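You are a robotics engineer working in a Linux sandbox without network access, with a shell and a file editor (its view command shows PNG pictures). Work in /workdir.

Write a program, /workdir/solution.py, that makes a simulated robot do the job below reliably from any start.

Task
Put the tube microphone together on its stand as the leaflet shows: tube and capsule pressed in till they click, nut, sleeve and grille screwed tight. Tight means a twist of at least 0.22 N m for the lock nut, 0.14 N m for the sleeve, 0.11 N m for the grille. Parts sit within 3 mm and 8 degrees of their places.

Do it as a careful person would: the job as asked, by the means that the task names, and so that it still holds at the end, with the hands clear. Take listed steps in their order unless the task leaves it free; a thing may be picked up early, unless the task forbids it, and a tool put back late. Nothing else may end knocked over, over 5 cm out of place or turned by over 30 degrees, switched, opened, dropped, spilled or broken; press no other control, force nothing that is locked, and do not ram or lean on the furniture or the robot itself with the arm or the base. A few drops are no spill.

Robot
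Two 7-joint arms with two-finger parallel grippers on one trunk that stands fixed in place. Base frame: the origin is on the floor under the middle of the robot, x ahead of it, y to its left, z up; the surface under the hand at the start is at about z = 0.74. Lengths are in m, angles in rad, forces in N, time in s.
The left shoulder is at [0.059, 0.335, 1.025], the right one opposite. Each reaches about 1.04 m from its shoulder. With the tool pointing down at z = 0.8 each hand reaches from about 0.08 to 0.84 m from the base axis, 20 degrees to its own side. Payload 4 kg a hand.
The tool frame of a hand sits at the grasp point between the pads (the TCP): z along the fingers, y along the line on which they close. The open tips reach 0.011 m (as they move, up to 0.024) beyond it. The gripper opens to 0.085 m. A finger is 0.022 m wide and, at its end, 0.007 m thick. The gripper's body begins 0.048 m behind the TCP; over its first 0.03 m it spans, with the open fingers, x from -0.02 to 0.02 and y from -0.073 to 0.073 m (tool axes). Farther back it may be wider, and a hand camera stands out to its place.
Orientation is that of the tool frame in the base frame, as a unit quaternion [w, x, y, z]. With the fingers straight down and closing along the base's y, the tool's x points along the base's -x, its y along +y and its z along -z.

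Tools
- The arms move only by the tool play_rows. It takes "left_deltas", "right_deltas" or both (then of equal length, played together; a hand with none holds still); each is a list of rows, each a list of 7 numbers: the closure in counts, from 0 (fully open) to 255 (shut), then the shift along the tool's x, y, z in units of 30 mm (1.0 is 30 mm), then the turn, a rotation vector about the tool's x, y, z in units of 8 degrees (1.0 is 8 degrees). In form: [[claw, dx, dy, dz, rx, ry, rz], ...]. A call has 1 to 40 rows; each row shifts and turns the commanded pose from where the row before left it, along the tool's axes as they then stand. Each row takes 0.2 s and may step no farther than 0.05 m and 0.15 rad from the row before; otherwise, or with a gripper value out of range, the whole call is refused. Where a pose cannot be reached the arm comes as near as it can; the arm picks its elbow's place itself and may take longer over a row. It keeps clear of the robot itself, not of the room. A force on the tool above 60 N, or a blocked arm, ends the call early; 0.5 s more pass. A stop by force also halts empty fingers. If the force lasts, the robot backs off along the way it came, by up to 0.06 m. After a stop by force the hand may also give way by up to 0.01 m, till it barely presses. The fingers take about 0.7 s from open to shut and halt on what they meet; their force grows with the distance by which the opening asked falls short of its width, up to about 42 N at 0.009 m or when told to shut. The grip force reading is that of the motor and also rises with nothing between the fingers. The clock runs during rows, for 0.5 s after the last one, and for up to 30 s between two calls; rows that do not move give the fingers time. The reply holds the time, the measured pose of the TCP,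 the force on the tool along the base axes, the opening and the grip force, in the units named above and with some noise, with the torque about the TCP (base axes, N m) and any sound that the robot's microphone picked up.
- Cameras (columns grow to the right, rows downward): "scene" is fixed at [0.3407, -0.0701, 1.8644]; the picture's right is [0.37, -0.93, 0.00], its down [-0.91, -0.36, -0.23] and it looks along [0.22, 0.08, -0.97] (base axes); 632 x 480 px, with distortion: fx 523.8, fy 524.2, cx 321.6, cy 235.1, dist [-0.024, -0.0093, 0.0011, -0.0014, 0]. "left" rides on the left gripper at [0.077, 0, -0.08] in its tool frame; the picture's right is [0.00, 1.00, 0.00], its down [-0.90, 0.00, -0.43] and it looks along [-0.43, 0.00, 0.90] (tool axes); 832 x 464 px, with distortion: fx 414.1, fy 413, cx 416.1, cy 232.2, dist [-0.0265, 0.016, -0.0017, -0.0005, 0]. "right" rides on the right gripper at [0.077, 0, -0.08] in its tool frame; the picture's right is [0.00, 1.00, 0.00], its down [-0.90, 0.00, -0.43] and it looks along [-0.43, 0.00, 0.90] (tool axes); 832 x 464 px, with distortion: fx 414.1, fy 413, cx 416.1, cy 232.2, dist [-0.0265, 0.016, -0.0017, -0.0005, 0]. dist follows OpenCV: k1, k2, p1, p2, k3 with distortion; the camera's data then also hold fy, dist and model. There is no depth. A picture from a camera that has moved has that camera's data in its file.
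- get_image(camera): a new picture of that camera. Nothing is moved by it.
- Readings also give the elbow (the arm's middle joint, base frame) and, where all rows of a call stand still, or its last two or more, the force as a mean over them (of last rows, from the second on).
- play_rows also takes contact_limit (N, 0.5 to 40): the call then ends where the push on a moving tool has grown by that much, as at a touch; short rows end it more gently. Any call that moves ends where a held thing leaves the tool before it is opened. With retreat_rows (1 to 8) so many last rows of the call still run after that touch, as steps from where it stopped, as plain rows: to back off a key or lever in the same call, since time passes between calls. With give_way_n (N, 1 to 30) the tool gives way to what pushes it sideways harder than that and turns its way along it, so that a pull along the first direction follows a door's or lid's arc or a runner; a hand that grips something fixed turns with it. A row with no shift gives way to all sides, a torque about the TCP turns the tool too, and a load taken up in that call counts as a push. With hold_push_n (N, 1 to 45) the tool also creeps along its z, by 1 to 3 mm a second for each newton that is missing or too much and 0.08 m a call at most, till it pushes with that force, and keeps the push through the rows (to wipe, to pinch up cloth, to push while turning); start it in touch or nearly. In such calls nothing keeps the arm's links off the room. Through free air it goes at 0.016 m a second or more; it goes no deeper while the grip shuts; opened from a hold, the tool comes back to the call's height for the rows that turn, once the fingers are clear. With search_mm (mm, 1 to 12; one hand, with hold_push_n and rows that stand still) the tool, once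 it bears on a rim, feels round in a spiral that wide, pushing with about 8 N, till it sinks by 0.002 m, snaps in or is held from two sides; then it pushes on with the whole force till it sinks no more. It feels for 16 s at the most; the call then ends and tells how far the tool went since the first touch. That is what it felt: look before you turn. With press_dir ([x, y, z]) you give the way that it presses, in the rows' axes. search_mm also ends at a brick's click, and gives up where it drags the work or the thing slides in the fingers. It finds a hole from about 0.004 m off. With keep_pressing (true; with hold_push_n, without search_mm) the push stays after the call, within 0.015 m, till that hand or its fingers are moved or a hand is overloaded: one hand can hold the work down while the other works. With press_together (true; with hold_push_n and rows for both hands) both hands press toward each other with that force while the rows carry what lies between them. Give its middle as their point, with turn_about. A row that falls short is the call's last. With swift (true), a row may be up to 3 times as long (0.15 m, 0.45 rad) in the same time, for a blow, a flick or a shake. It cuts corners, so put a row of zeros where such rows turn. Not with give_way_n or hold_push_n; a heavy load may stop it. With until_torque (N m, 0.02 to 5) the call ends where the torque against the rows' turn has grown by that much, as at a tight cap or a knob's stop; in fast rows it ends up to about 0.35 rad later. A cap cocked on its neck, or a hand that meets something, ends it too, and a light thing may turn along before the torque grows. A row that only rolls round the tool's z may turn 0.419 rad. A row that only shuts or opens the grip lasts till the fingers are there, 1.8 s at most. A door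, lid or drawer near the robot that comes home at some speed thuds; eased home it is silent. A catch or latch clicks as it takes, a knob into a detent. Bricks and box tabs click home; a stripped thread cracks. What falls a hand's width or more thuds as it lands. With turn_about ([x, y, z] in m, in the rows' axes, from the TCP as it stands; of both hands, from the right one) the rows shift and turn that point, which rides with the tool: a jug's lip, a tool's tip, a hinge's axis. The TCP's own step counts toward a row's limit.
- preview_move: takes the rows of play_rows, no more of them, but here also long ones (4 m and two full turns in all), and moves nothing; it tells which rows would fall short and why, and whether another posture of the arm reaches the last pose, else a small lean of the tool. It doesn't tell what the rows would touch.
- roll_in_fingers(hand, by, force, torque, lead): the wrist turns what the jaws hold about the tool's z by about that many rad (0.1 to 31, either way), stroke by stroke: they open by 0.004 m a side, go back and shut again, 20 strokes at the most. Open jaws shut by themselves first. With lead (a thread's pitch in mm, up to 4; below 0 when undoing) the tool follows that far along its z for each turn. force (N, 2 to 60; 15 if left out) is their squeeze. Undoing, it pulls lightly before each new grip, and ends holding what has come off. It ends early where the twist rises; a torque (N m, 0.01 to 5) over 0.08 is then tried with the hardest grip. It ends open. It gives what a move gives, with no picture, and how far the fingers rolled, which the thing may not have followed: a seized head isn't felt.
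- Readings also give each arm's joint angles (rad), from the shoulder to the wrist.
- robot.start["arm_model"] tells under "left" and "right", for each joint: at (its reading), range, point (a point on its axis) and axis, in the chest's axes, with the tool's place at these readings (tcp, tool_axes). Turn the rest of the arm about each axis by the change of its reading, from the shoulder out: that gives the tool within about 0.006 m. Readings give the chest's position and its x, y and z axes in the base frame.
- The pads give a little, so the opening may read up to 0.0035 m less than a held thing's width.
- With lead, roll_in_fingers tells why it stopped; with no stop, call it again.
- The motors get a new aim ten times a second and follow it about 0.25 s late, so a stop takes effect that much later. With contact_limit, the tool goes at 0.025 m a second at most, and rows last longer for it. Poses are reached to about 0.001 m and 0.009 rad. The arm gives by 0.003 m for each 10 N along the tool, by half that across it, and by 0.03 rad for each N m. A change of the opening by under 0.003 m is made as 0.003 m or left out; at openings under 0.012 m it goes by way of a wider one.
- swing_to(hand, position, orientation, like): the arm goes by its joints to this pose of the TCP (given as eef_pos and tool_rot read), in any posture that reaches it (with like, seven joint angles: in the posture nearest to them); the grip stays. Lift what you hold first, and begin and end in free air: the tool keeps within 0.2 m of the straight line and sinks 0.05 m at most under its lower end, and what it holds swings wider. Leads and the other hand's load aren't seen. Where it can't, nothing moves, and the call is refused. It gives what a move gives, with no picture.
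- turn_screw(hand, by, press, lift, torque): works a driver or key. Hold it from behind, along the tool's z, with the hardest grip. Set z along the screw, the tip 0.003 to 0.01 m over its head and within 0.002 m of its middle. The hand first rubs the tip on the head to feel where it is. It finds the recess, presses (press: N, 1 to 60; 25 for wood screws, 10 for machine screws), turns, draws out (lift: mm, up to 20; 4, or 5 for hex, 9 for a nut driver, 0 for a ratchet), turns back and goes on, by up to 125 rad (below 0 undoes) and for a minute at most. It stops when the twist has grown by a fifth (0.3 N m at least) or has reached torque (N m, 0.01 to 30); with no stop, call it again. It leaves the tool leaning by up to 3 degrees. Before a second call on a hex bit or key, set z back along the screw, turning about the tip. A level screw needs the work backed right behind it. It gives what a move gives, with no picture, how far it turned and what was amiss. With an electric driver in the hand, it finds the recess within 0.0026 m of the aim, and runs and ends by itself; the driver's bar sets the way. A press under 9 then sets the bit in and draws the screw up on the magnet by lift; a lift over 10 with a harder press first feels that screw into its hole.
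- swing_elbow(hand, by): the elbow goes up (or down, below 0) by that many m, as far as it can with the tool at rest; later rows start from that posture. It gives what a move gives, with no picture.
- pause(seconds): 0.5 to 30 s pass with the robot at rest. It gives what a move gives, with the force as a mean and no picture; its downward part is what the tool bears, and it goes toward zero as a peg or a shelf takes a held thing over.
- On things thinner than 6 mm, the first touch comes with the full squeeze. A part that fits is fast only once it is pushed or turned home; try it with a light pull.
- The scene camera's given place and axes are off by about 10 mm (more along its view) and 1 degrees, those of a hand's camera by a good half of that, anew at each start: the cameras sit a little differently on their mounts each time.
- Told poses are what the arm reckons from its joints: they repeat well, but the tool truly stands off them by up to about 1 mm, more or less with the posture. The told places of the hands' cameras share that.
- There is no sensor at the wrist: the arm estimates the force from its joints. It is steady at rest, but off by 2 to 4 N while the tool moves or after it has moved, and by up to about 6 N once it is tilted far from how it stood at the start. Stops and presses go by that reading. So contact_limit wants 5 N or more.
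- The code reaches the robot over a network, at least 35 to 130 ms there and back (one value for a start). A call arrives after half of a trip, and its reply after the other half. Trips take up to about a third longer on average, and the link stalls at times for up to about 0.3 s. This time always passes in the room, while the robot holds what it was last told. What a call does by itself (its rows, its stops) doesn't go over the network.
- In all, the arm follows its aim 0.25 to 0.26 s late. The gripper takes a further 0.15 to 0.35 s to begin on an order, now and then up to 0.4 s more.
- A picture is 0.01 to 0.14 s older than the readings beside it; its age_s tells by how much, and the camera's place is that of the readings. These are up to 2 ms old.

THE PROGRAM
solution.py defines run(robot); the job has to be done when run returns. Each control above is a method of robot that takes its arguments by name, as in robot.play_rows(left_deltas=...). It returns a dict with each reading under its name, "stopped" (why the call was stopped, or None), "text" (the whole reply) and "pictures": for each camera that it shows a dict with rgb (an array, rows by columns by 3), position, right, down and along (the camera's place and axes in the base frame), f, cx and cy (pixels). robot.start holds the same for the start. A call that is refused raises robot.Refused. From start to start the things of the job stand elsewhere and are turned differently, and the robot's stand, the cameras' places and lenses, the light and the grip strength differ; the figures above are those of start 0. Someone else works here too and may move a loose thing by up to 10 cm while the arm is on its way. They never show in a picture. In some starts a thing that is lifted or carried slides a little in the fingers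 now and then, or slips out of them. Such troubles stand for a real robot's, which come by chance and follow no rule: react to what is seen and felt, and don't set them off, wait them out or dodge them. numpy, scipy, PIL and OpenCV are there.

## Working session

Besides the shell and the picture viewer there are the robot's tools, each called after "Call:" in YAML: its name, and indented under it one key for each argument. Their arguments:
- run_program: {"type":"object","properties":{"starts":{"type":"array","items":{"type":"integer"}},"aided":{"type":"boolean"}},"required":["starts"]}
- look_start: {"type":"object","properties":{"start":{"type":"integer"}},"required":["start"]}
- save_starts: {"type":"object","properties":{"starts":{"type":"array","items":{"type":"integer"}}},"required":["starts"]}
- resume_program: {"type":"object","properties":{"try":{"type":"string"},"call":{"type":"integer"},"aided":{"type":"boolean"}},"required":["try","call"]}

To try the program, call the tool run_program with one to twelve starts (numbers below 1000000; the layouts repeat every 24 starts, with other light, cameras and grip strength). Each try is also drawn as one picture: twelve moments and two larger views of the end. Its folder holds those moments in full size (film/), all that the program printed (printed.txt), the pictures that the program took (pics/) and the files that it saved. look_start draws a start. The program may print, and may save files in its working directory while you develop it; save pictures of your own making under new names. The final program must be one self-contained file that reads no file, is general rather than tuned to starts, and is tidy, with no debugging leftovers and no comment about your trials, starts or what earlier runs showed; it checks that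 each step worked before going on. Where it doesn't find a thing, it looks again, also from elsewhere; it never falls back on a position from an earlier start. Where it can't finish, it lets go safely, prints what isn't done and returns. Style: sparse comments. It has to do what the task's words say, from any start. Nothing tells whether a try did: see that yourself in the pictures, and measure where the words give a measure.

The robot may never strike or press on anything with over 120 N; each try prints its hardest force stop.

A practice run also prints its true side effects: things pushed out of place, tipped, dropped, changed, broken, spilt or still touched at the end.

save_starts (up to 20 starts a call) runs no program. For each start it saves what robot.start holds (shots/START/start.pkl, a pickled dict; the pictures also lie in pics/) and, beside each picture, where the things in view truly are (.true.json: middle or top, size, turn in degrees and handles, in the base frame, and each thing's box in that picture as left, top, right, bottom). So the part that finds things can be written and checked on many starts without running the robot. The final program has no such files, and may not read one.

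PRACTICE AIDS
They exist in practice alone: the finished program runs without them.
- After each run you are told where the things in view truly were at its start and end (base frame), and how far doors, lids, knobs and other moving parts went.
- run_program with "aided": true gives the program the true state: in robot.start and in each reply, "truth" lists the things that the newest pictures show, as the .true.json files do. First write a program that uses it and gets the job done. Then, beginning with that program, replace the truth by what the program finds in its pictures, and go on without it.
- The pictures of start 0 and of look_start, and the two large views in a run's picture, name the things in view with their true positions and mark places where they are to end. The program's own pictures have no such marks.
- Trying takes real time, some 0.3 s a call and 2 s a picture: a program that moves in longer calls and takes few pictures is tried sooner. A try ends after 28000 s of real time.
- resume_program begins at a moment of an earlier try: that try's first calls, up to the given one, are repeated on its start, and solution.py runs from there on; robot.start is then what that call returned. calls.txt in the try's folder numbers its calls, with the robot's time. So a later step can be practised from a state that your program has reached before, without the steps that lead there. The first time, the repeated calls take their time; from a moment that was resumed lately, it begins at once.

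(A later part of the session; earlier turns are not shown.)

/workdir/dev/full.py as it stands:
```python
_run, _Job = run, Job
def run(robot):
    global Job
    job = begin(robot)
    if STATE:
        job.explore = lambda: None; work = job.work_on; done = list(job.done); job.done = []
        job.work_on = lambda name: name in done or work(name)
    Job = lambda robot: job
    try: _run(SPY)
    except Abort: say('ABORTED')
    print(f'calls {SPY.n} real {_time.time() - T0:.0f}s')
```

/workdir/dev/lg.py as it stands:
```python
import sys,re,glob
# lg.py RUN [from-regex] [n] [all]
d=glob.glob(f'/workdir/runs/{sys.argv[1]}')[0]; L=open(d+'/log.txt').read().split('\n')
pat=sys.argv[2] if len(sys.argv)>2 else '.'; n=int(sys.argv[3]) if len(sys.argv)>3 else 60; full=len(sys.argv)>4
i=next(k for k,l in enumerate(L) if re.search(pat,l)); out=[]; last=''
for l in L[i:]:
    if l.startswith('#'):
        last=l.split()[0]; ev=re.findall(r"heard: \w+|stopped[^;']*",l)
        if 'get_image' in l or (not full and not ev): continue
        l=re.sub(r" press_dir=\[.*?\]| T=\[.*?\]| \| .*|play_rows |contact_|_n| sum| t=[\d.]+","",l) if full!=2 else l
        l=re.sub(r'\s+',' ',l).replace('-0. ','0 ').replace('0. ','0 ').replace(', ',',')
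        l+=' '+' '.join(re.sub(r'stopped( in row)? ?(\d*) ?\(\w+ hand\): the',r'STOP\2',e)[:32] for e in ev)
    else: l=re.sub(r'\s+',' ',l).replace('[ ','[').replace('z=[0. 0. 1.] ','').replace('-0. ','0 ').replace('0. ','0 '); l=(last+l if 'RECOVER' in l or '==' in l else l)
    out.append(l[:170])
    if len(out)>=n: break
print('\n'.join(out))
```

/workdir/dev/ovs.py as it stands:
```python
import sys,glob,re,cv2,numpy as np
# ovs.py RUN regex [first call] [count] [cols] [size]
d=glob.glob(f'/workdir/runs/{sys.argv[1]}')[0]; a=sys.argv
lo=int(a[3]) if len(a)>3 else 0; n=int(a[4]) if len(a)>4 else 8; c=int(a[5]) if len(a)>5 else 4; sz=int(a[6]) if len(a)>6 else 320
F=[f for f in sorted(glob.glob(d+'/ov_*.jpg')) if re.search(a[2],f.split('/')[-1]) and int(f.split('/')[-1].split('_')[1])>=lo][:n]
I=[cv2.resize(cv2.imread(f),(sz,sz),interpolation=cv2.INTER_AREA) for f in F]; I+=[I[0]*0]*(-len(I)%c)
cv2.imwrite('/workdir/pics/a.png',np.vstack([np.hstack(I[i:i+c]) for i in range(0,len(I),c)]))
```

Call:
resume_program:
  try: "027_start256"
  call: 159

```text
start 256: the program ran to its end; ended at 613 s after 59 calls; force stops 0; side effects: mc body is still touched; picture: runs/028_start256/film.png
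truly, at the start (base frame, m): stand base middle [0.485, 0.032, 0.768], turned -155.0 degrees; rubber ring middle [0.825, 0.426, 0.745], turned -106.0 degrees; shock mount middle [0.393, 0.314, 0.751], turned -177.0 degrees; microphone body middle [0.653, 0.381, 0.763], turned -85.0 degrees; pop filter middle [0.727, -0.156, 0.851], turned -85.0 degrees; lock nut middle [0.542, 0.266, 0.749], turned 39.0 degrees; vacuum tube middle [0.608, -0.221, 0.75], turned -124.0 degrees; sleeve middle [0.732, -0.304, 0.763], turned -101.0 degrees; capsule middle [0.461, -0.204, 0.752], turned -84.0 degrees; grille middle [0.672, 0.159, 0.763], turned -50.0 degrees; parts holder middle [0.658, -0.162, 0.752], turned -85.0 degrees
truly, at the end (base frame, m): stand base middle [0.485, 0.032, 0.768], turned -155.0 degrees; shock mount middle [0.486, 0.029, 0.787], turned -156.0 degrees; microphone body middle [0.48, 0.044, 0.803], turned -136.0 degrees; pop filter middle [0.727, -0.156, 0.851], turned -85.0 degrees; lock nut middle [0.506, -0.016, 0.797], turned 57.0 degrees; vacuum tube middle [0.608, -0.221, 0.75], turned -124.0 degrees; sleeve middle [0.732, -0.304, 0.763], turned -101.0 degrees; capsule middle [0.461, -0.204, 0.752], turned -84.0 degrees; grille middle [0.672, 0.159, 0.763], turned -50.0 degrees; parts holder middle [0.658, -0.162, 0.752], turned -85.0 degrees; microphone leaflet middle [0.884, 0.095, 0.873], turned -90.0 degrees
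 z 19.9 search -> [0.7 0.  0.1] left joints allow a turn about the tool's z of: [6.283, -1.571] the left tool went since the first touch: [0.0018, -0.0002, -0.02] stopped in row 3 (left hand): it sank and bears again, or is held from two sides; the commanded pose is now the measured one
(0, 1) at [0.4 1.7] z 20.0 search -> [-0.7 -0.3 -0.1] left joints allow a turn about the tool's z of: [6.283, -1.571] the left tool went since the first touch: [-0.0015, -0.0012, -0.0199] stopped in row 3 (left hand): it sank and bears again, or is held from two sides; the commanded pose is now the measured one
(0, -1) at [ 0.1 -0.7] z 0.2
(2, 0) at [2.1 0.1] z 20.1 search -> [-0.7 -0.6 -0.1] left joints allow a turn about the tool's z of: [6.283, -1.571] the left tool went since the first touch: [-0.0025, -0.0006, -0.02] stopped in row 3 (left hand): it sank and bears again, or is held from two sides; the commanded pose is now the measured one
(-2, 0) at [-1.8  0.1] z 20.0 search -> [0.8 0.7 0. ] left joints allow a turn about the tool's z of: [6.283, -1.571] the left tool went since the first touch: [0.0022, 0.0004, -0.02] stopped in row 3 (left hand): it sank and bears again, or is held from two sides; the commanded pose is now the measured one
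(0, 2) at [0.3 2.5] z 19.7 search -> [ 0.  -0.2  0.3] left joints allow a turn about the tool's z of: [6.283, -1.571] the left tool went since the first touch: [0.0004, -0.0022, -0.0195] stopped in row 3 (left hand): it sank and bears again, or is held from two sides; the commanded pose is now the measured one
(0, -2) at [ 0.3 -1.9] z 20.0 search -> [-1.3  0.1 -0.2] left joints allow a turn about the tool's z of: [6.283, -1.571] the left tool went since the first touch: [-0.0014, 0.002, -0.02] stopped in row 3 (left hand): it sank and bears again, or is held from two sides; the commanded pose is now the measured one
(3, 0) at [3.1 0.2] z 20.0 search -> [-0.9 -1.   0.6] left joints allow a turn about the tool's z of: [6.283, -1.571] the left tool went since the first touch: [-0.0045, -0.001, -0.0192] stopped in row 3 (left hand): it sank and bears again, or is held from two sides; the commanded pose is now the measured one
(0, -3) at [ 0.1 -2.7] z 19.8 search -> [ 0.6  0.5 -0.2] left joints allow a turn about the tool's z of: [6.283, -1.571] the left tool went since the first touch: [0.0004, 0.0034, -0.0199] stopped in row 3 (left hand): it sank and bears again, or is held from two sides; the commanded pose is now the measured one
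```

```bash
cd /workdir && python3 dev/lg.py 027_start256 "^#44 " 16 all | cut -c1-150 | grep -v swing_to | tail -9; for d in runs/02[2-7]*; do python3 dev/lg.py $(basename $d) "== ring" 30 all 2>/dev/null | grep -m2 "claw 183" | sed "s/.*pos=/$(basename $d) /"; done;  python3 dev/ovs.py 027_start256 "ring" 34 6 3 400
```

```text
 spot ring [824.4 426.8 740 ] z=[0 0 1.] hx=-0.0 moved [-0.3 -0.2 0 ] 0.0 sup 0.47 col 0.94 [0.47]
 plan ring 0.5 left (20, 0) direct open 52 1s
#47 2 rows claw 99 [-0.01 0.01 1.33 0 0 0 ] limit=10 pos=[0.8065,0.4315,0.8059] F=[-0.2,-0.4,0.7] w=0.0522 g=0.1 
 spot ring [824.4 426.8 740 ] z=[0 0 1.] hx=-0.0 moved [0 0 0.] 0.0 sup 0.36 col 0.94 [0.36]
#49 4 rows claw 99 [0 0 1.33 0 0 0 ] limit=8 pos=[0.8203,0.4277,0.769] F=[-0.3,-0.5,-0.5] w=0.0522 g=0.1 
#50 1 rows claw 183 [0 0 0 0 0 0.] pos=[0.8203,0.4279,0.7694] F=[0.2,-0.5,0.3] w=0.0255 g=4.7 
#51 7 rows claw 183 [ 0.59 0 -1.58 0.03 0.04 0 ] limit=30 pos=[0.8197,0.4282,0.8203] F=[0.6,-0.5,-0.4] w=0.0255 g=4.4 
 held ring slid [0.6 0.1 -0.1] turned [0 0 -0.] sup [0.33 0.28]
 base moved [0 -0.4 0.2] 0.0 sup [0.68 0.72] 
023_start0 [0.5847,0.2845,0.7683] F=[0.2,0.5,2.0] w=0.0187 g=17.5 STOP1 held thing left the tool stopped in row 1 (left hand)
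023_start0 [0.5895,0.2887,0.769] F=[2.2,1.6,1.0] w=0.0247 g=4.4 
025_start30 [0.6829,0.3521,0.7687] F=[0.2,1.5,1.1] w=0.0235 g=3.6 
025_start30 [0.6828,0.3512,0.8192] F=[-0.8,-0.1,-2.6] w=0.0235 g=4.1 
025_start31 [0.4621,0.1844,0.7682] F=[-0.4,0.2,0.1] w=0.0241 g=13.7 
025_start31 [0.4623,0.1845,0.7794] F=[-0.8,-0.1,-0.4] w=0.0245 g=0.0 STOP2 held thing left the tool stopped in row 2 
025_start36 [0.711,-0.0777,0.7686] F=[-0.1,0.1,0.3] w=0.0248 g=2.5 STOP1 held thing left the tool stopped in row 1 (left hand)
025_start36 [0.711,-0.0777,0.7686] F=[-0.3,0.2,0.2] w=0.0248 g=2.7 
027_start245 [0.7278,0.3416,0.7685] F=[-1.1,-1.3,-1.1] w=0.0248 g=3.0 
027_start245 [0.728,0.3415,0.8196] F=[-1.9,0.6,-0.3] w=0.0248 g=2.7 
027_start254 [0.6091,0.3721,0.7685] F=[0.3,1.1,0.3] w=0.0241 g=5.1 
027_start254 [0.6091,0.3723,0.8188] F=[-0.4,0.2,-1.4] w=0.0245 g=4.9 
027_start256 [0.8205,0.4242,0.7693] F=[0.5,0.2,0.6] w=0.0244 g=0.0 
027_start256 [0.8203,0.4279,0.7694] F=[0.2,-0.5,0.3] w=0.0255 g=4.7 
027_start260 [0.5898,0.3908,0.7684] F=[-0.7,0.3,-0.5] w=0.0241 g=5.3 
027_start260 [0.5893,0.3916,0.8183] F=[0.2,-0.5,-1.3] w=0.0244 g=5.5 
```

View /workdir/pics/a.png

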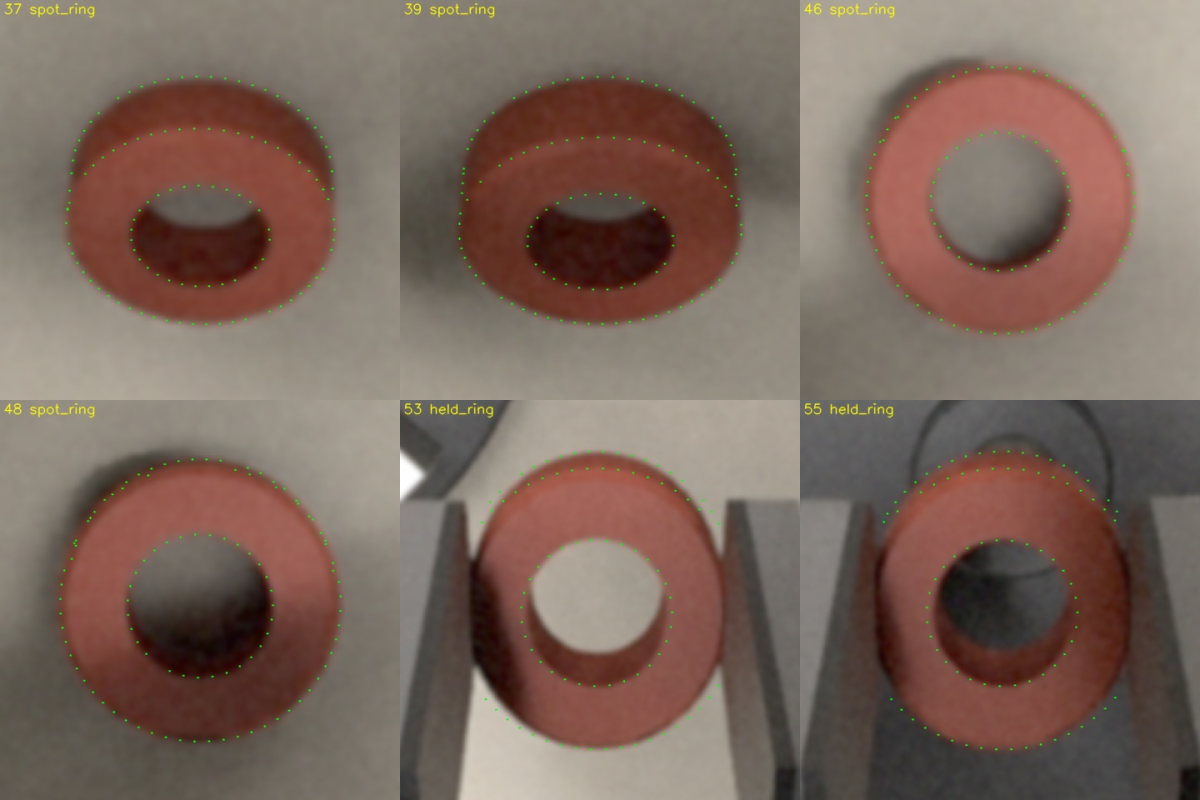

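```bash
cd /workdir; wc -l src/*.py dev/wrap.py dev/full.py; cat src/60_job.py
```

```text
   130 src/10_geom.py
   186 src/20_shapes.py
   251 src/30_vision.py
   157 src/35_find.py
   374 src/40_arm.py
   333 src/50_plan.py
   271 src/55_scout.py
   433 src/60_job.py
   134 dev/wrap.py
    11 dev/full.py
  2280 total


# ---------------------------------------------------------------- the job

class Thread:
    """Where a screwed part is gripped (mm), its turns, the push that keeps what is below from spinning, and its twist."""

    def __init__(self, low, bite, turns, push, twist):
        self.low, self.bite, self.turns, self.push, self.twist = low * MM, bite * MM, turns, push, twist


THREADS = {"nut": Thread(4, 8, 6, 5, 0.22), "sleeve": Thread(60, 10, 3, 18, 0.14), "grille": Thread(20, 10, 3, 17, 0.11)}
PLUGS = ("tube", "capsule")
WIDE = ("body", "sleeve", "grille")
ASIDES = (0, 0, 5, -5, 9, -9)
SQUEEZE, HOME = 12 * MM, 2.5 * MM
FAST, SLOW = 0.4, 0.05  # rad a row
STEPS = {"ring": "rubber ring on the spigot", "mount": "shock mount on the post", "nut": "lock nut screwed tight",
         "body": "body in the cup", "tube": "tube pressed in", "sleeve": "sleeve screwed tight",
         "capsule": "capsule pressed in", "grille": "grille screwed tight", "filter": "pop filter in its socket"}


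def orbit(local, angle):
    """The step that turns the tool about the z axis of the frame in which its pose is given."""
    change = inv(local) @ spin(Z, angle) @ local
    return np.r_[change[:3, 3], turn_of(change[:3, :3])]


class Job(Scout):
    def __init__(self, robot):
        super().__init__(robot)
        self.done, self.last_place = [], np.array([0.6, 0, TABLE])
        self.dislike, self.wound, self.reseated = collections.Counter(), 0, set()

    def assemble(self):
        self.explore()
        for name in PARTS:
            self.dislike.clear()
            for _ in range(9):
                try:
                    if self.work_on(name):
                        break
                except Trouble as trouble:
                    print(f"{name}: {trouble}; trying again")
                    self.recover()
            else:
                raise Trouble(f"the {name} could not be fitted")
            self.done.append(name)

    def work_on(self, name):
        """Takes the next step with a part; tells whether that finished it."""
        bench, holding = self.bench, [hand for hand in self.hands if hand.cargo]
        for lost in ("base", name):
            if lost in bench.missing:
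                self.find(lost, bench.poses[lost][:3, 3] if lost in bench.poses else self.last_place)
        if name in bench.fitted:
            home = self.inspect(self.nearest_hand(bench.seat(name)[:3, 3]), name)
        elif holding:
            home = self.place(holding[0])
        else:
            plan = self.approach(name)
            self.pick(name, plan)
            if not plan.place:
                self.put_down(plan.hand)
                return False
            home = self.place(plan.hand)
        if name in THREADS:
            self.screw(name)
        elif not home or name in PLUGS and not self.clicked():
            self.push_home(name)
        return True

    def recover(self):
        """Gets the hands free, with whatever they still hold put down."""
        for hand in self.hands:
            if hand.cargo and hand.holds(hand.grasp.width):
                hand.slide(raised(hand.pose, 0.03 + PARTS[hand.cargo].sinks * self.over_seat(hand)), contact_limit=15)
                with contextlib.suppress(Trouble):
                    self.put_down(hand)
                    continue
            if hand.cargo and not hand.holds(hand.grasp.width):
                self.lose(hand)
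            if not hand.cargo and hand.side not in self.parked:
                hand.grip(max(hand.asked, hand.width + 0.012 * hand.holds(hand.width)))
                hand.slide(backed(hand.pose, 0.05), contact_limit=15)

    def over_seat(self, hand):
        place = apply(inv(self.bench.seat(hand.cargo)) @ hand.pose, hand.held[:3, 3])
        return norm(place[:2]) < 0.012 and place[2] < PARTS[hand.cargo].sinks + 0.015

    def lose(self, hand):
        """The part has left the fingers: it may be on its seat, or anywhere."""
        if self.over_seat(hand):
            self.bench.fitted[hand.cargo] = inv(self.bench.poses["base"]) @ self.bench.seat(hand.cargo)
        else:
            self.bench.missing.add(hand.cargo)
        self.last_place = hand.pose[:3, 3]
        hand.let_go(hand.grasp.width + 0.008)

    # ------------------------------------------------------------ picking up

    def choose(self, name, earlier):
        dislike = self.dislike.copy()
        if earlier:
            dislike[earlier.hand.side, earlier.grasp.key] -= 0.5
        unsure = name in PLUGS and stands(self.bench.poses[name])  # its ends can be told apart only where it lies
        plan = Plan() if unsure else plan_transfer(self.hands, self.bench, name, dislike)
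        if plan.cost > 3.5:
            shift = plan_shift(self.hands, self.bench, name, dislike)
            plan = shift if shift.cost + 1.5 < plan.cost else plan
        if not np.isfinite(plan.cost):
            self.bench.missing.add(name)
            raise Trouble("no way to grip it")
        return plan

    def confirm(self, name, view, reach, anywhere=False):
        if not self.spot(name, view, reach, anywhere):
            self.bench.missing.add(name)
            raise Trouble("it is not where it was")

    def middle_of(self, name):
        return apply(self.bench.poses[name], PARTS[name].middle)

    def orient_tube(self):
        """Looks at the tube from straight above, where its two ends can be told apart."""
        middle = self.middle_of("tube")
        for view in self.views_of(self.nearest_hand(middle), middle, 0.17, (0,), ("tube",)):
            self.confirm("tube", view, 8 * MM, anywhere=True)
            self.bench.poses["tube"] = tube_way_round(self.bench.poses["tube"], view)
        return middle if norm(self.middle_of("tube") - middle) > 0.025 else self.middle_of("tube")

    def approach(self, name):
        """Plans how to take a part, and plans again from a close look until the plan stands."""
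        plan, oriented_at = None, np.zeros(3)
        for looks in range(5):
            if name == "tube" and norm(self.middle_of(name) - oriented_at) > 0.011:
                plan, oriented_at = None, self.orient_tube()
                continue
            earlier, plan = plan, self.choose(name, plan)
            hand, stand_off = plan.hand, backed(plan.pick.tool, STAND_OFF)
            hand.grip(plan.pick.opening)
            off, askew = apart(hand.pose, stand_off)
            if not earlier or off > 0.02 or askew > 0.2:
                self.go(hand, stand_off, plan.pick.posture)
            if earlier and (off < 0.05 and askew < 0.7 or looks > 2):
                return plan
            view = hand.picture()
            self.confirm(name, view, 8 * MM, anywhere=True)
            for other, pose in list(self.bench.poses.items()):
                if other not in (name, "base") and SHAPES[other].hull.at(pose).distance(self.middle_of(name)) < 0.07:
                    self.spot(other, view, 3 * MM)
        raise Trouble("it does not stay in one place")

    def pick(self, name, plan):
        hand, poses, width = plan.hand, self.bench.poses, plan.grasp.width
        grasp = Grasp(inv(level(poses[name])) @ plan.pick.tool, width, 0, plan.grasp.key)
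        hand.move(backed(plan.pick.tool, STAND_OFF / 2))
        self.confirm(name, hand.picture(), 3 * MM)
        tool = level(poses[name]) @ grasp.tool
        self.dislike[hand.side, grasp.key] += 1.5
        if hand.slide(tool, step=0.01, contact_limit=8):
            raise Trouble("the hand touched something on its way")
        hand.move(tool, within=0.8 * MM)
        hand.grip(width - (4 * MM if name == "ring" or grasp.key[0] == "ends" else SQUEEZE))
        if not hand.holds(width):
            hand.grip(plan.pick.opening)
            raise Trouble("the fingers did not shut on it")
        self.dislike[hand.side, grasp.key] -= 1.5
        hand.take(name, grasp, level(poses.pop(name)))
        if hand.slide(raised(hand.pose, 0.05), step=0.008, contact_limit=30):
            raise Trouble(f"it could not be lifted: {hand.reading['stopped']}")
        if not stands(hand.pose @ hand.held):
            self.glance(hand)

    def put_down(self, hand):
        name = hand.cargo
        move = rate_lays(hand, self.bench, name, hand.grasp, hand.pose[:3, 3])
        if not np.isfinite(move.cost):
            raise Trouble("no place to put it down")
        self.go(hand, raised(move.tool, 0.05), move.posture)
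        self.glance(hand)
        rest = move.tool @ inv(hand.grasp.tool)
        drop = apply(hand.pose @ hand.held, PARTS[name].middle)[2] - apply(rest, PARTS[name].middle)[2]
        self.lower(hand, raised(hand.pose, 0.003 - drop))
        self.bench.poses[name] = rest
        hand.let_go(move.opening)
        hand.move(backed(hand.pose, 0.05), within=5 * MM)

    # ------------------------------------------------------------ setting a part on its seat

    def place(self, hand):
        """Sets the held part on its seat and lets go; tells whether it is right down."""
        name, part = hand.cargo, PARTS[hand.cargo]
        for attempt in range(len(ASIDES) if name in KEYED else 3):
            move = cheapest(rate_places(hand, self.bench, name, hand.grasp, [self.bench.seat(name)],
                                        KEYED.get(name, ROUND), part.sinks + RISE))
            if not np.isfinite(move.cost):
                raise Trouble("the hand cannot bring it to its seat")
            tool = self.line_up(hand, move, attempt > 0)
            if tool is None:
                hand.move(raised(hand.pose, 0.04), within=5 * MM)
                self.find("base", self.bench.poses["base"][:3, 3])
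            elif self.feel_in(hand, tool, attempt):
                break
            else:
                hand.move(raised(tool, part.sinks + RISE), within=5 * MM)
        else:
            self.dislike[hand.side, hand.grasp.key] += 1
            raise Trouble("it does not go onto its seat")
        if name in PLUGS and not self.clicked() or name == "filter":
            self.press(hand, tool, 25 if name in PLUGS else 20)
        if not hand.holds(hand.grasp.width):
            raise Trouble("it has left the fingers")
        self.bench.fitted[name] = inv(self.bench.poses["base"]) @ self.bench.seat(name)
        hand.let_go(move.opening)
        hand.move(backed(hand.pose, 0.05), within=5 * MM)
        self.wound = 0
        return self.inspect(hand, name, hand.picture(), part.proud if name in THREADS else HOME)

    def line_up(self, hand, move, doubt):
        """Brings the held part just over its seat; gives the tool's pose with it seated, or None if the base is gone."""
        name, part, views = hand.cargo, PARTS[hand.cargo], []
        hover, obstacles = raised(move.tool, part.sinks + RISE), self.obstacles(hand)
        asides = np.array([hover @ frame((0, side * y, -back)) for y, back in ((0.09, 0.08), (0.06, 0.04)) for side in (1, -1)])
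        cost, postures = hand.rate(np.stack([asides, (asides + hover) / 2, np.broadcast_to(hover, asides.shape)], 1), obstacles)
        cost += np.where(hand.gap(np.nan_to_num(postures), obstacles) > 0.02, (0, 0, 1, 1), np.inf)
        if np.isfinite(cost.min()):
            self.go(hand, asides[cost.argmin()], postures[cost.argmin()])
            views.append(self.glance(hand))
            if not self.sight_base(views, name):
                return None
        hover = raised(self.seating(hand, move.tool), part.sinks + RISE)
        self.go(hand, hover, move.posture)
        for height in (part.sinks + 0.012, part.sinks + 0.003):
            views.append(self.glance(hand, doubt))
            if not self.sight_base(views, name):
                return None
            tool = self.seating(hand, move.tool)
            hand.move(raised(tool, height), step=0.012, within=0.8 * MM)
        return tool

    def seating(self, hand, near):
        """The tool pose, near a given one, at which the held part is on its seat."""
        seat = self.bench.seat(hand.cargo)
        angle = heading((inv(seat) @ near @ hand.held)[:3, 0])
        angle = min(KEYED.get(hand.cargo, [angle]), key=lambda option: abs(wrapped(option - angle)))
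        return seat @ spin(Z, angle) @ inv(hand.held)

    def lower(self, hand, tool, limit=6):
        """Down until the held part bears on something; gives how far above the pose the tool then is."""
        hand.slide(raised(tool, -0.006), step=0.0015, contact_limit=limit)
        return hand.pose[2, 3] - tool[2, 3]

    def feel_in(self, hand, tool, attempt):
        """Lowers the held part and feels for its seat; tells whether it went in."""
        name, part = hand.cargo, PARTS[hand.cargo]
        hand.sounds = hand.other.sounds = ""

        def proud():
            return hand.pose[2, 3] - tool[2, 3] > part.proud and hand.holds(hand.grasp.width)

        if name == "filter" and ASIDES[attempt]:  # its foot is hardest to place by sight along the fingers
            tool = shifted(tool, unit(tool[:3, 2] * (1, 1, 0)) * ASIDES[attempt] * MM)
            hand.move(raised(tool, part.sinks + 0.003), within=0.8 * MM)
        self.lower(hand, tool)
        if proud():
            self.glance(hand, name == "mount")
            tool = raised(tool, self.seating(hand, tool)[2, 3] - tool[2, 3])
        if proud() and name == "mount":  # a harder push on its eye would only tip it in the fingers
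            return False
        if proud():
            self.lower(hand, tool, 9)
        if proud() and name not in WIDE:
            hand.play([np.zeros(6)] * 3, hold_push_n=9, press_dir=(-hand.pose[2, :3]).tolist(), search_mm=4)
        for way in ROUND[2 * (attempt % 2)::4] if name in WIDE and attempt else ():
            if proud():
                aside = shifted(tool, np.array([np.cos(way), np.sin(way), 0]) * (2.5 if attempt < 3 else 4.5) * MM)
                height = hand.pose[2, 3] - tool[2, 3] + 0.004
                hand.move(raised(hand.pose, 0.004))
                hand.move(raised(aside, height), within=0.8 * MM)
                self.lower(hand, aside)
        return not proud()

    def inspect(self, hand, name, view=None, home=HOME):
        """Makes sure by sight that a part is on its seat, and tells whether it is right down; looks again if in doubt."""
        bench = self.bench
        if view and self.accept(name, self.sight_seated(name, [view], False), home):
            return True
        views = self.views_of(hand, apply(bench.seat(name), PARTS[name].middle), 0.2, (45, 45), (name,))
        if not views or not self.sight_base(views[:1], name):
            bench.missing.add("base")
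            raise Trouble("the base is not where it was")
        sightings = [self.sight_seated(name, views, askew) for askew in (False, True)]
        for proud in (home, PARTS[name].proud):
            if any(self.accept(name, sighting, proud) for sighting in sightings):
                return proud == home
        del bench.fitted[name]
        self.last_place, sighting = bench.seat(name)[:3, 3], best_of(sightings)
        if sighting.credible:
            bench.poses[name] = sighting.pose
        else:
            bench.missing.add(name)
        raise Trouble("it is not on its seat")

    def accept(self, name, sighting, proud):
        """If a sighting shows a part on its seat, notes how it sits there."""
        seat = self.bench.seat(name)
        off = inv(seat) @ sighting.pose
        askew = norm(turn_of(off[:3, :3])[:3 if name in KEYED else 2])
        if not sighting.credible or norm(off[:2, 3]) > 3 * MM or off[2, 3] > proud or askew > 5 * DEG:
            return False
        play = frame(off[:3, 3] * ((1, 1, 0) if name in ("mount", "body") else (0, 0, name in (*THREADS, "filter"))))
        self.bench.fitted[name] = inv(self.bench.poses["base"]) @ seat @ play @ spin(Z, heading(off[:3, 0]) * (name == "mount"))
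        return True

    # ------------------------------------------------------------ pressing and screwing

    def clicked(self):
        return any(sound in self.hands[0].sounds for sound in ("snap", "click"))

    def press(self, hand, tool, force, step=0.001):
        """Straight down to a pose's height, and beyond it by as much as the arm gives under the force."""
        hand.slide(raised(hand.pose, min(tool[2, 3] - hand.pose[2, 3], 0) - force / 1400), step=step, contact_limit=force)

    def push_home(self, name):
        """Pushes on a seated part with the shut fingers; if that doesn't bring it down, it is to be taken off again."""
        bench, plan = self.bench, plan_push(self.hands, self.bench, name)
        if not np.isfinite(plan.cost):
            raise Trouble("no hand can push on it")
        hand, local = plan.hand, inv(bench.seat(name)) @ plan.pick.tool
        proud = bench.pose(name)[2, 3] - bench.seat(name)[2, 3]
        self.go(hand, raised(plan.pick.tool, 0.05), plan.pick.posture)
        self.sight_base([hand.picture()], name)
        hand.grip(0)
        tool = bench.seat(name) @ local
        hand.move(raised(tool, proud + 0.008), within=0.8 * MM)
        self.lower(hand, tool)
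        for force, step in ((30, 0.001), (40, 0.001), (40, 0.0025)) if name in PLUGS else ((25, 0.001),):
            if name not in PLUGS or not self.clicked():
                self.press(hand, tool, force, step)
        hand.move(raised(tool, 0.05), within=5 * MM)
        hand.grip(0.05)
        silent = name in PLUGS and not self.clicked()
        if not self.inspect(hand, name, hand.picture()) or silent and name not in self.reseated:
            self.reseated.add(name)
            bench.poses[name] = bench.pose(name)
            del bench.fitted[name]
            raise Trouble("it does not go home")
        if silent:
            print(f"the {name} is pressed fully home, but no click was heard")

    def screw(self, name):
        """Runs a part down its thread and tightens it."""
        thread = THREADS[name]
        plan = plan_strokes(self.hands, self.bench, name, thread.low, thread.bite)
        if not np.isfinite(plan.cost):
            raise Trouble("no hand can turn it")
        hand = plan.hand
        hand.grip(plan.pick.opening)
        self.go(hand, backed(plan.pick.tool, 0.05), plan.pick.posture)
        if not self.sight_base([hand.picture()], None):
            self.bench.missing.add("base")
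            raise Trouble("the base is not where it was")
        start = self.bench.seat(name) @ plan.grasp.tool
        if hand.slide(start, step=0.01, contact_limit=8):
            raise Trouble("the hand touched something on its way")
        while (left := thread.turns * 2 * np.pi - 0.6 - self.wound) > 0.3:
            self.wound += max(self.stroke(plan, start, left, FAST, thread.push, 0.6)[0], 0.3)
        tight = self.tighten(plan, start, thread)
        hand.move(backed(start, 0.05), within=5 * MM)
        if not self.inspect(hand, name, hand.picture()):
            self.wound = 0
            raise Trouble("it has not gone down its thread")
        if not tight:
            raise Trouble("it does not get tight")

    def tighten(self, plan, start, thread):
        """Turns slowly until more than the twist asked for has stopped the hand twice running, then a little more."""
        stalled = False
        for attempt in range(15):
            push, before = thread.push + 2.5 * (attempt // 5), stalled
            stalled = self.stroke(plan, start, 0.5 if before else 1.35, SLOW, push, max(thread.twist + 0.04, 0.17))[1]
            if stalled and before:
                self.stroke(plan, start, 0.3, SLOW, push, 0.7)
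                return True
        return False

    def stroke(self, plan, start, most, speed, push, twist):
        """Grips, turns while pushing down, lets go and turns back. Gives the angle, and whether the twist ended it."""
        hand, local, width = plan.hand, plan.grasp.tool, plan.grasp.width
        fastest, still = 0.14 if plan.grasp.key else FAST, [np.zeros(6)]
        speed = min(speed, fastest)
        angle = min(most, plan.place, 31 / (1 / speed + 1 / fastest))

        def arc(by, step):
            rows = int(abs(by) / step) + 1
            return [orbit(local, by / rows)] * rows

        hand.move(start, within=0.8 * MM)
        forth, back = still * 6 + arc(-angle, speed), still + arc(angle, fastest)
        stopped = hand.play(forth + back, [width - SQUEEZE] * len(forth) + [plan.pick.opening] * len(back),
                            hold_push_n=push, press_dir=(-start[2, :3]).tolist(), until_torque=twist)["stopped"]
        if not stopped:
            return angle, False
        gripping = hand.holds(width)
        turned = (0.5 - heading((local @ inv(start) @ hand.pose @ inv(local))[:3, 0])) % (2 * np.pi) - 0.5
        hand.grip(plan.pick.opening)
        if turned > 0.2:
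            hand.play(arc(turned, fastest))
        return turned if gripping else angle, gripping and "torque" in stopped

    def finish(self):
        """Leaves the hands empty and clear."""
        self.recover()
        for hand in self.hands:
            if hand.cargo:
                hand.slide(raised(hand.pose, TABLE - hand.pose[2, 3]), step=0.01, contact_limit=6)
                hand.let_go(hand.grasp.width + 0.012)
                hand.slide(backed(hand.pose, 0.05), contact_limit=10)
            with contextlib.suppress(Trouble):
                self.park(hand)


def run(robot):
    job = Job(robot)
    try:
        job.assemble()
    except (Trouble, ArithmeticError, LookupError, ValueError) as trouble:
        print(f"Stopped: {trouble}")
    with contextlib.suppress(Trouble):
        job.finish()
    left = [step for name, step in STEPS.items() if name not in job.done]
    print("Not done: " + "; ".join(left) if left else "The microphone is assembled.")
```

```bash
cd /workdir; cat src/10_geom.py src/20_shapes.py
```

```text
"""Puts the tube microphone together on its stand, in the order of the leaflet."""
import collections
import contextlib
import copy
import itertools

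import cv2
import numpy as np
from scipy.spatial.transform import Rotation

MM = 0.001
DEG = np.pi / 180
TABLE = 0.74
HANDS = ("left", "right")
X, Y, Z = np.eye(3)


class Trouble(Exception):
    """A step did not go as planned."""


# ---------------------------------------------------------------- geometry

def norm(v):
    return np.linalg.norm(v, axis=-1)


def unit(v):
    v = np.asarray(v, float)
    return v / np.maximum(norm(v)[..., None], 1e-12)


def turn(vector):
    return Rotation.from_rotvec(vector).as_matrix()


def turn_of(matrix):
    return Rotation.from_matrix(matrix).as_rotvec()


def frame(place=(0, 0, 0), axes=np.eye(3)):
    pose = np.eye(4)
    pose[:3, :3], pose[:3, 3] = axes, place
    return pose


def spin(axis, angle):
    return frame(axes=turn(axis * angle))


def inv(pose):
    return frame(-pose[:3, :3].T @ pose[:3, 3], pose[:3, :3].T)


def apply(pose, points):
    return np.asarray(points) @ pose[:3, :3].T + pose[:3, 3]


def shifted(pose, by):
    return frame(pose[:3, 3] + by, pose[:3, :3])


def apart(a, b):
    """Distance and angle between two poses."""
    return norm(a[:3, 3] - b[:3, 3]), norm(turn_of(a[:3, :3].T @ b[:3, :3]))


def nudge(step):
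    return frame(step[:3], turn(step[3:]))


def part_way(a, b, share):
    change = inv(a) @ b
    return a @ nudge(share * np.r_[change[:3, 3], turn_of(change[:3, :3])])


def heading(v):
    return np.arctan2(v[1], v[0])


class Solids:
    """Boxes and cylinders; a row holds the middle, the axes, the half sizes and whether it is round."""

    def __init__(self, rows=()):
        self.rows = np.reshape(rows, (-1, 16))
        self.middle, self.half = self.rows[:, :3], self.rows[:, 12:15]
        self.axes, self.round = self.rows[:, 3:12].reshape(-1, 3, 3), self.rows[:, 15] > 0

    @staticmethod
    def one(pose, half, is_round=False):
        return Solids(np.r_[pose[:3, 3], pose[:3, :3].ravel(), half, is_round])

    def __add__(self, other):
        return Solids(np.vstack([self.rows, other.rows]))

    def at(self, pose):
        return Solids(np.c_[apply(pose, self.middle), (pose[:3, :3] @ self.axes).reshape(-1, 9), self.rows[:, 12:]])

    def local(self, points):
        return (points[None] - self.middle[:, None]) @ self.axes

    def distance(self, points):
        flat = points.reshape(-1, 3)
        best = np.full(len(flat), 1.0)
        for middle, axes, half, is_round in zip(self.middle, self.axes, self.half, self.round):
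            q = np.abs((flat - middle) @ axes)
            if is_round:
                q[:, 0], q[:, 1] = np.hypot(q[:, 0], q[:, 1]), -1
            q -= half
            out = np.maximum(q, 0)
            deep = np.minimum(np.maximum(np.maximum(q[:, 0], q[:, 1]), q[:, 2]), 0)
            best = np.minimum(best, np.sqrt(np.einsum("ij,ij->i", out, out)) + deep)
        return best.reshape(points.shape[:-1])

    def hide(self, points, eye, grow=0.0):
        """Which points have a solid between them and the eye."""
        if not len(self.rows) or not len(points):
            return np.zeros(len(points), bool)
        start = self.local(points)
        way = self.local(eye[None]) - start + 1e-12
        half = np.maximum(self.half + grow, 1e-5)[:, None]
        t0, t1 = (-half - start) / way, (half - start) / way
        enter, leave = np.minimum(t0, t1).max(2), np.maximum(t0, t1).min(2)
        a, b = (way[..., :2] ** 2).sum(2), (way * start)[..., :2].sum(2)
        root = b * b - a * ((start[..., :2] ** 2).sum(2) - half[..., 0] ** 2)
        width = np.sqrt(np.maximum(root, 0))
        enter = np.where(self.round[:, None], np.maximum(enter, (-b - width) / a), enter)
        leave = np.where(self.round[:, None], np.minimum(leave, (-b + width) / a), leave)
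        return (np.maximum(enter, 0) < np.minimum(leave, 1)).any(0)


# ---------------------------------------------------------------- shapes of the things (sizes in mm)

class Shape:
    """Sharp edges, curved skin, coloured spots and solids of a thing in its own frame."""

    def __init__(self, step=2.0, contrast=1.0):
        self.step, self.contrast = step, contrast
        self.edges, self.skin, self.spots = np.zeros((0, 6)), np.zeros((0, 6)), np.zeros((0, 7))
        self.solids, self.hull = Solids(), Solids()

    def _add(self, name, points, ways, at, *extra):
        rows = np.c_[apply(at, points.reshape(-1, 3) * MM), ways.reshape(-1, 3) @ at[:3, :3].T]
        rows = np.c_[rows, np.tile(extra, (len(rows), 1))]
        setattr(self, name, np.vstack([getattr(self, name), rows]))
        return self

    def join(self, other, at):
        for name in ("edges", "skin", "spots"):
            rows = getattr(other, name)
            rows = np.c_[apply(at, rows[:, :3]), rows[:, 3:6] @ at[:3, :3].T, rows[:, 6:]]
            setattr(self, name, np.vstack([getattr(self, name), rows]))
        self.solids += other.solids.at(at)
        self.hull += other.hull.at(at)
        return self

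    def squeezed(self, way, share):
        """The shape pressed together along a direction."""
        shape, change = Shape(self.step, self.contrast), np.eye(3) - (1 - min(share, 1)) * np.outer(way, way)
        shape.edges, shape.skin = (np.c_[rows[:, :3] @ change, rows[:, 3:]] for rows in (self.edges, self.skin))
        shape.solids = self.solids
        return shape

    def _along(self, a, b, step=None):
        a, b = np.array(a, float), np.array(b, float)
        count = max(1, round(norm(b - a) / (step or self.step)))
        return a + (np.arange(count)[:, None] + 0.5) / count * (b - a)

    def _round(self, count):
        angle = np.arange(count) * 2 * np.pi / count
        return np.c_[np.cos(angle), np.sin(angle), np.zeros(count)]

    def solid(self, middle, half, is_round=False, at=np.eye(4), opaque=True):
        piece = Solids.one(at @ frame(np.array(middle) * MM), np.array(half) * MM, is_round)
        self.hull += piece
        if opaque:
            self.solids += piece
        return self

    def circle(self, r, z, at=np.eye(4)):
        out = self._round(max(12, round(2 * np.pi * r / self.step)))
        return self._add("edges", out * r + Z * z, np.cross(Z, out), at)

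    def line(self, *corners, at=np.eye(4)):
        for a, b in zip(corners, corners[1:]):
            points = self._along(a, b)
            self._add("edges", points, np.tile(unit(np.subtract(b, a)), (len(points), 1)), at)
        return self

    def rectangle(self, x0, x1, y, z, at=np.eye(4)):
        return self.line((x0, -y, z), (x1, -y, z), (x1, y, z), (x0, y, z), (x0, -y, z), at=at)

    def turned(self, *profile, at=np.eye(4), colour=None, outline=True):
        """The surface swept by a profile of (r, z) points that runs with the outside to its right."""
        for a, b in zip(profile, profile[1:]):
            dr, dz = unit(np.subtract(b, a))
            for r, z in self._along(a, b) if outline and abs(dz) > 0.05 else ():
                out = self._round(60)
                self._add("skin", out * r + Z * z, out * dz - Z * dr, at)
            for r, z in self._along(a, b, 2 * self.step) if colour is not None else ():
                out = self._round(max(4, round(np.pi * r / self.step)))
                self._add("spots", out * r + Z * z, out * dz - Z * dr, at, colour)
        return self

    def rod(self, r, z0, z1, at=np.eye(4), colour=None, rims=(0, 1), opaque=True):
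        for k in rims:
            self.circle(r, (z0, z1)[k], at)
        self.turned((r, z0), (r, z1), at=at, colour=colour)
        return self.solid((0, 0, (z0 + z1) / 2), (r, r, (z1 - z0) / 2), True, at, opaque)

    def face(self, r0, r1, z, colour, at=np.eye(4)):
        """A flat ring; it faces up where r0 > r1."""
        return self.turned((r0, z), (r1, z), at=at, colour=colour)

    def stripe(self, a, b, normal, colour, at=np.eye(4)):
        points = self._along(a, b, 2 * self.step)
        return self._add("spots", points, np.tile(normal, (len(points), 1)), at, colour)

    def block(self, x0, x1, y, z0, z1, at=np.eye(4), colour=None):
        self.rectangle(x0, x1, y, z0, at).rectangle(x0, x1, y, z1, at)
        for a, b in itertools.product((x0, x1), (-y, y)):
            self.line((a, b, z0), (a, b, z1), at=at)
        if colour is not None:
            for a in self._along([x0], [x1], 2 * self.step)[:, 0]:
                self.stripe((a, -y, z1), (a, y, z1), Z, colour, at)
        return self.solid(((x0 + x1) / 2, 0, (z0 + z1) / 2), ((x1 - x0) / 2, y, (z1 - z0) / 2), at=at)

    def star(self, outer, inner, half):
        """Cords that zigzag between six outer and six inner points, each given as (r, z)."""
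        corners = [turn(Z * k * 30 * DEG) @ np.insert((inner, outer)[k % 2], 1, 0) for k in range(13)]
        for a, b in zip(corners, corners[1:]):
            aside = unit(np.cross(Z, b - a)) * half
            self.line(a + aside, b + aside).line(a - aside, b - aside)
        return self

    def bend(self, r, z, radius, first, last, at=np.eye(4), colour=None):
        """A rounded rim: an arc about (r, z), swept round the axis."""
        angle = np.linspace(first, last, round((last - first) / 9) + 1) * DEG
        count = max(24, round(2 * np.pi * (r + radius) / self.step))
        out = self._round(count)
        for k, a in enumerate(angle):
            normal = (out * np.cos(a) + Z * np.sin(a)) @ turn(Z * k * 2.4)
            self._add("skin", (out * r + Z * z) @ turn(Z * k * 2.4) + normal * radius, normal, at)
        profile = np.c_[r + radius * np.cos(angle), z + radius * np.sin(angle)][::5]
        return self.turned(*profile, at=at, colour=colour, outline=False)


def beside(x):
    return frame((x * MM, 0, 0))


BLACK, GREY, BRASS, TEAL, RED, WOOD, PALE, MIRROR, BARE = range(9)
POST, SOCKET, DISC = 65, -61, 13
SCREEN = frame((0, 0, 0.1657), turn(Y * 90 * DEG))
BOARD = spin(Y, -63 * DEG)
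DRAWING = BOARD @ frame((0.046, -0.154, 0))

SHAPES = {
    "base": Shape(2.5).rod(89.8, 1.5, 9.3, beside(DISC))
    .turned((86, 12), (0, 16), at=beside(DISC), colour=BLACK, outline=False)
    .solid((DISC, 0, 6), (87.5, 87.5, 6), True).solid((DISC, 0, 8), (84, 84, 8), True, opaque=False)
    .rod(15.1, 16.2, 24.6).rod(6.15, 25, 33.7, rims=(1,))
    .rod(10, 14.5, 36, beside(POST)).block(POST - 5, POST + 5, 5, 36, 45.4).rod(3.6, 45.4, 56, beside(POST), rims=(1,))
    .block(SOCKET - 7.7, SOCKET + 7.7, 11.7, 15.3, 39).rectangle(SOCKET - 3.6, SOCKET + 3.6, 6.7, 39),
    "ring": Shape(1.5).rod(14.35, 0.4, 8.9, colour=RED).circle(7.4, 9.8).circle(7.4, 0.2)
    .face(14, 7.4, 10, RED).face(7.4, 14, 0, RED).solid((0, 0, 5), (13, 13, 5), True),
    "mount": Shape().rod(26.8, 0, 25.2, colour=BLACK).circle(25.2, 25.2).face(26, 0, 25.2, BLACK).face(0, 26, 0, BLACK)
    .bend(41.8, 2.7, 2.8, -180, 180, colour=BLACK).solid((0, 0, 4.5), (45, 45, 4.5), True, opaque=False)
    .block(POST - 12.7, POST + 12.7, 12.8, 0, 11.5, colour=BLACK).rectangle(POST - 5.9, POST + 5.9, 5.9, 11.5)
    .rectangle(POST - 5.9, POST + 5.9, 5.9, 0).block(41, POST - 12.7, 6.7, 0, 11.5)
    .star((42.1, 5.4), (27.9, 12.1), 1.13),
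    "nut": Shape(1.5).rod(13.9, 0.5, 16, colour=MIRROR, rims=(0,)).circle(13.05, 17.7).circle(4.3, 0)
    .face(12, 0, 17.7, MIRROR).face(5, 13, 0, MIRROR).solid((0, 0, 16.5), (13, 13, 1.2), True),
    "body": Shape().rod(23.05, 1.55, 29.45).rod(23.05, 29.45, 33.1, colour=BLACK, rims=(1,))
    .rod(23.05, 33.1, 35.55, rims=(1,)).rod(19.6, 37.2, 43.5, colour=BRASS).circle(18.15, 45.5)
    .circle(6.85, 45.5).face(18, 7, 46, BRASS).solid((0, 0, 22.7), (17.5, 17.5, 22.7), True),
    "tube": Shape(1.2, 0.55).rod(5.2, 0, 14, rims=(), opaque=False).rod(10.45, 9, 43.2, rims=(0,), opaque=False)
    .rod(6.05, 14.6, 38.6, colour=GREY, rims=()).rod(8.9, 14.15, 15.1, rims=()).rod(8.9, 38.15, 39.1, rims=())
    .circle(8.9, 14.65).circle(8.9, 38.6).turned((10, 44.8), (7.9, 51.7), colour=GREY).circle(10, 44.8).circle(7.9, 51.7)
    .solid((0, 0, 45.8), (9.4, 9.4, 1), True).solid((0, 0, 48.2), (7.9, 7.9, 3.5), True)
    .solid((0, 0, 51), (7, 7, 6), True, opaque=False),
    "sleeve": Shape().rod(22.95, 0.1, 76.95, colour=TEAL).circle(20.3, 0).rod(19.8, 78.2, 84.2, colour=BRASS, rims=(0,))
    .circle(18.2, 86).circle(4.85, 86).face(18, 5, 86, BRASS).solid((0, 0, 82), (17.5, 17.5, 4), True),
    "capsule": Shape(1.2).rod(3.7, 0.5, 6, rims=(0,)).rod(11.95, 7.95, 19.65, colour=BRASS)
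    .rod(11.95, 19.65, 22.4, rims=(1,)).rod(11.95, 22.4, 27.6, colour=BRASS, rims=(1,)).circle(10.9, 29).circle(9.77, 29)
    .face(4, 11, 6, BRASS).face(11, 0, 29, BRASS).solid((0, 0, 17.5), (10.6, 10.6, 11.5), True),
    "grille": Shape().rod(23, 0.1, 12.2).circle(20.3, 0.1).rod(22.7, 12.2, 39.7, colour=GREY, rims=())
    .bend(4.5, 39.7, 18.2, 0, 90, colour=GREY).solid((0, 0, 46), (17, 17, 7), True)
    .solid((0, 0, 50), (14, 14, 8), True, opaque=False),
    "filter": Shape(3).block(-3, 3, 6.1, 0, 41).rod(6.2, 41, 120, colour=BLACK, rims=(0,))
    .bend(42.9, 0, 4.1, -180, 180, SCREEN).face(40, 0, 0, BLACK, SCREEN).face(0, 40, 0, BLACK, SCREEN)
    .solid((0, 0, 0), (44, 44, 1), True, SCREEN).solid((0, 0, 0), (47, 47, 4), True, SCREEN, opaque=False),
    "holder": Shape(4).block(-175, 35, 35, 0, 24, colour=WOOD).circle(6.8, 24, beside(-148))
    .circle(4.7, 24, beside(-85)),
    "leaflet": Shape(8).block(0, 297, 210, -4, 0, BOARD, PALE).solid((148.5, 0, -86), (148.5, 210, 86), at=BOARD)
    .rectangle(96, 185, 202, 0, BOARD).rectangle(7, 274, 101, 0, BOARD).line((7, 0, 0), (274, 0, 0), at=BOARD)
    .stripe((-10, -210, 0), (-10, 210, 0), Z, BARE).stripe((-30, -210, 0), (-30, 210, 0), Z, BARE)
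    .stripe((-50, -210, 0), (-50, 210, 0), Z, BARE).circle(35, 0, DRAWING).face(34, 2, 0, BLACK, DRAWING),
}


def fingertip(width):
    """How far the tips reach beyond the TCP at an opening."""
    return 0.05715 * np.sqrt(1 - ((width / 2 - 0.005) / 0.05715) ** 2) - 0.0322


def pads(width):
    """The finger pads in the tool frame."""
    shape, tip = Shape(1.5), fingertip(width) / MM
    for side in (1, -1):
        inner, outer, root = side * (width / MM / 2 + 0.3), side * (width / MM / 2 + 6.7), tip - 37.5
        shape.line((11, outer, tip - 16), (11, outer, tip - 5)).line((11, inner, root), (11, outer, root))
        shape.line((-11, inner, root + 3), (-11, inner, tip - 5)).line((-6, inner, tip), (6, inner, tip))
        shape.stripe((11, (inner + outer) / 2, root), (11, (inner + outer) / 2, tip - 5), X, BLACK)
    return shape
```

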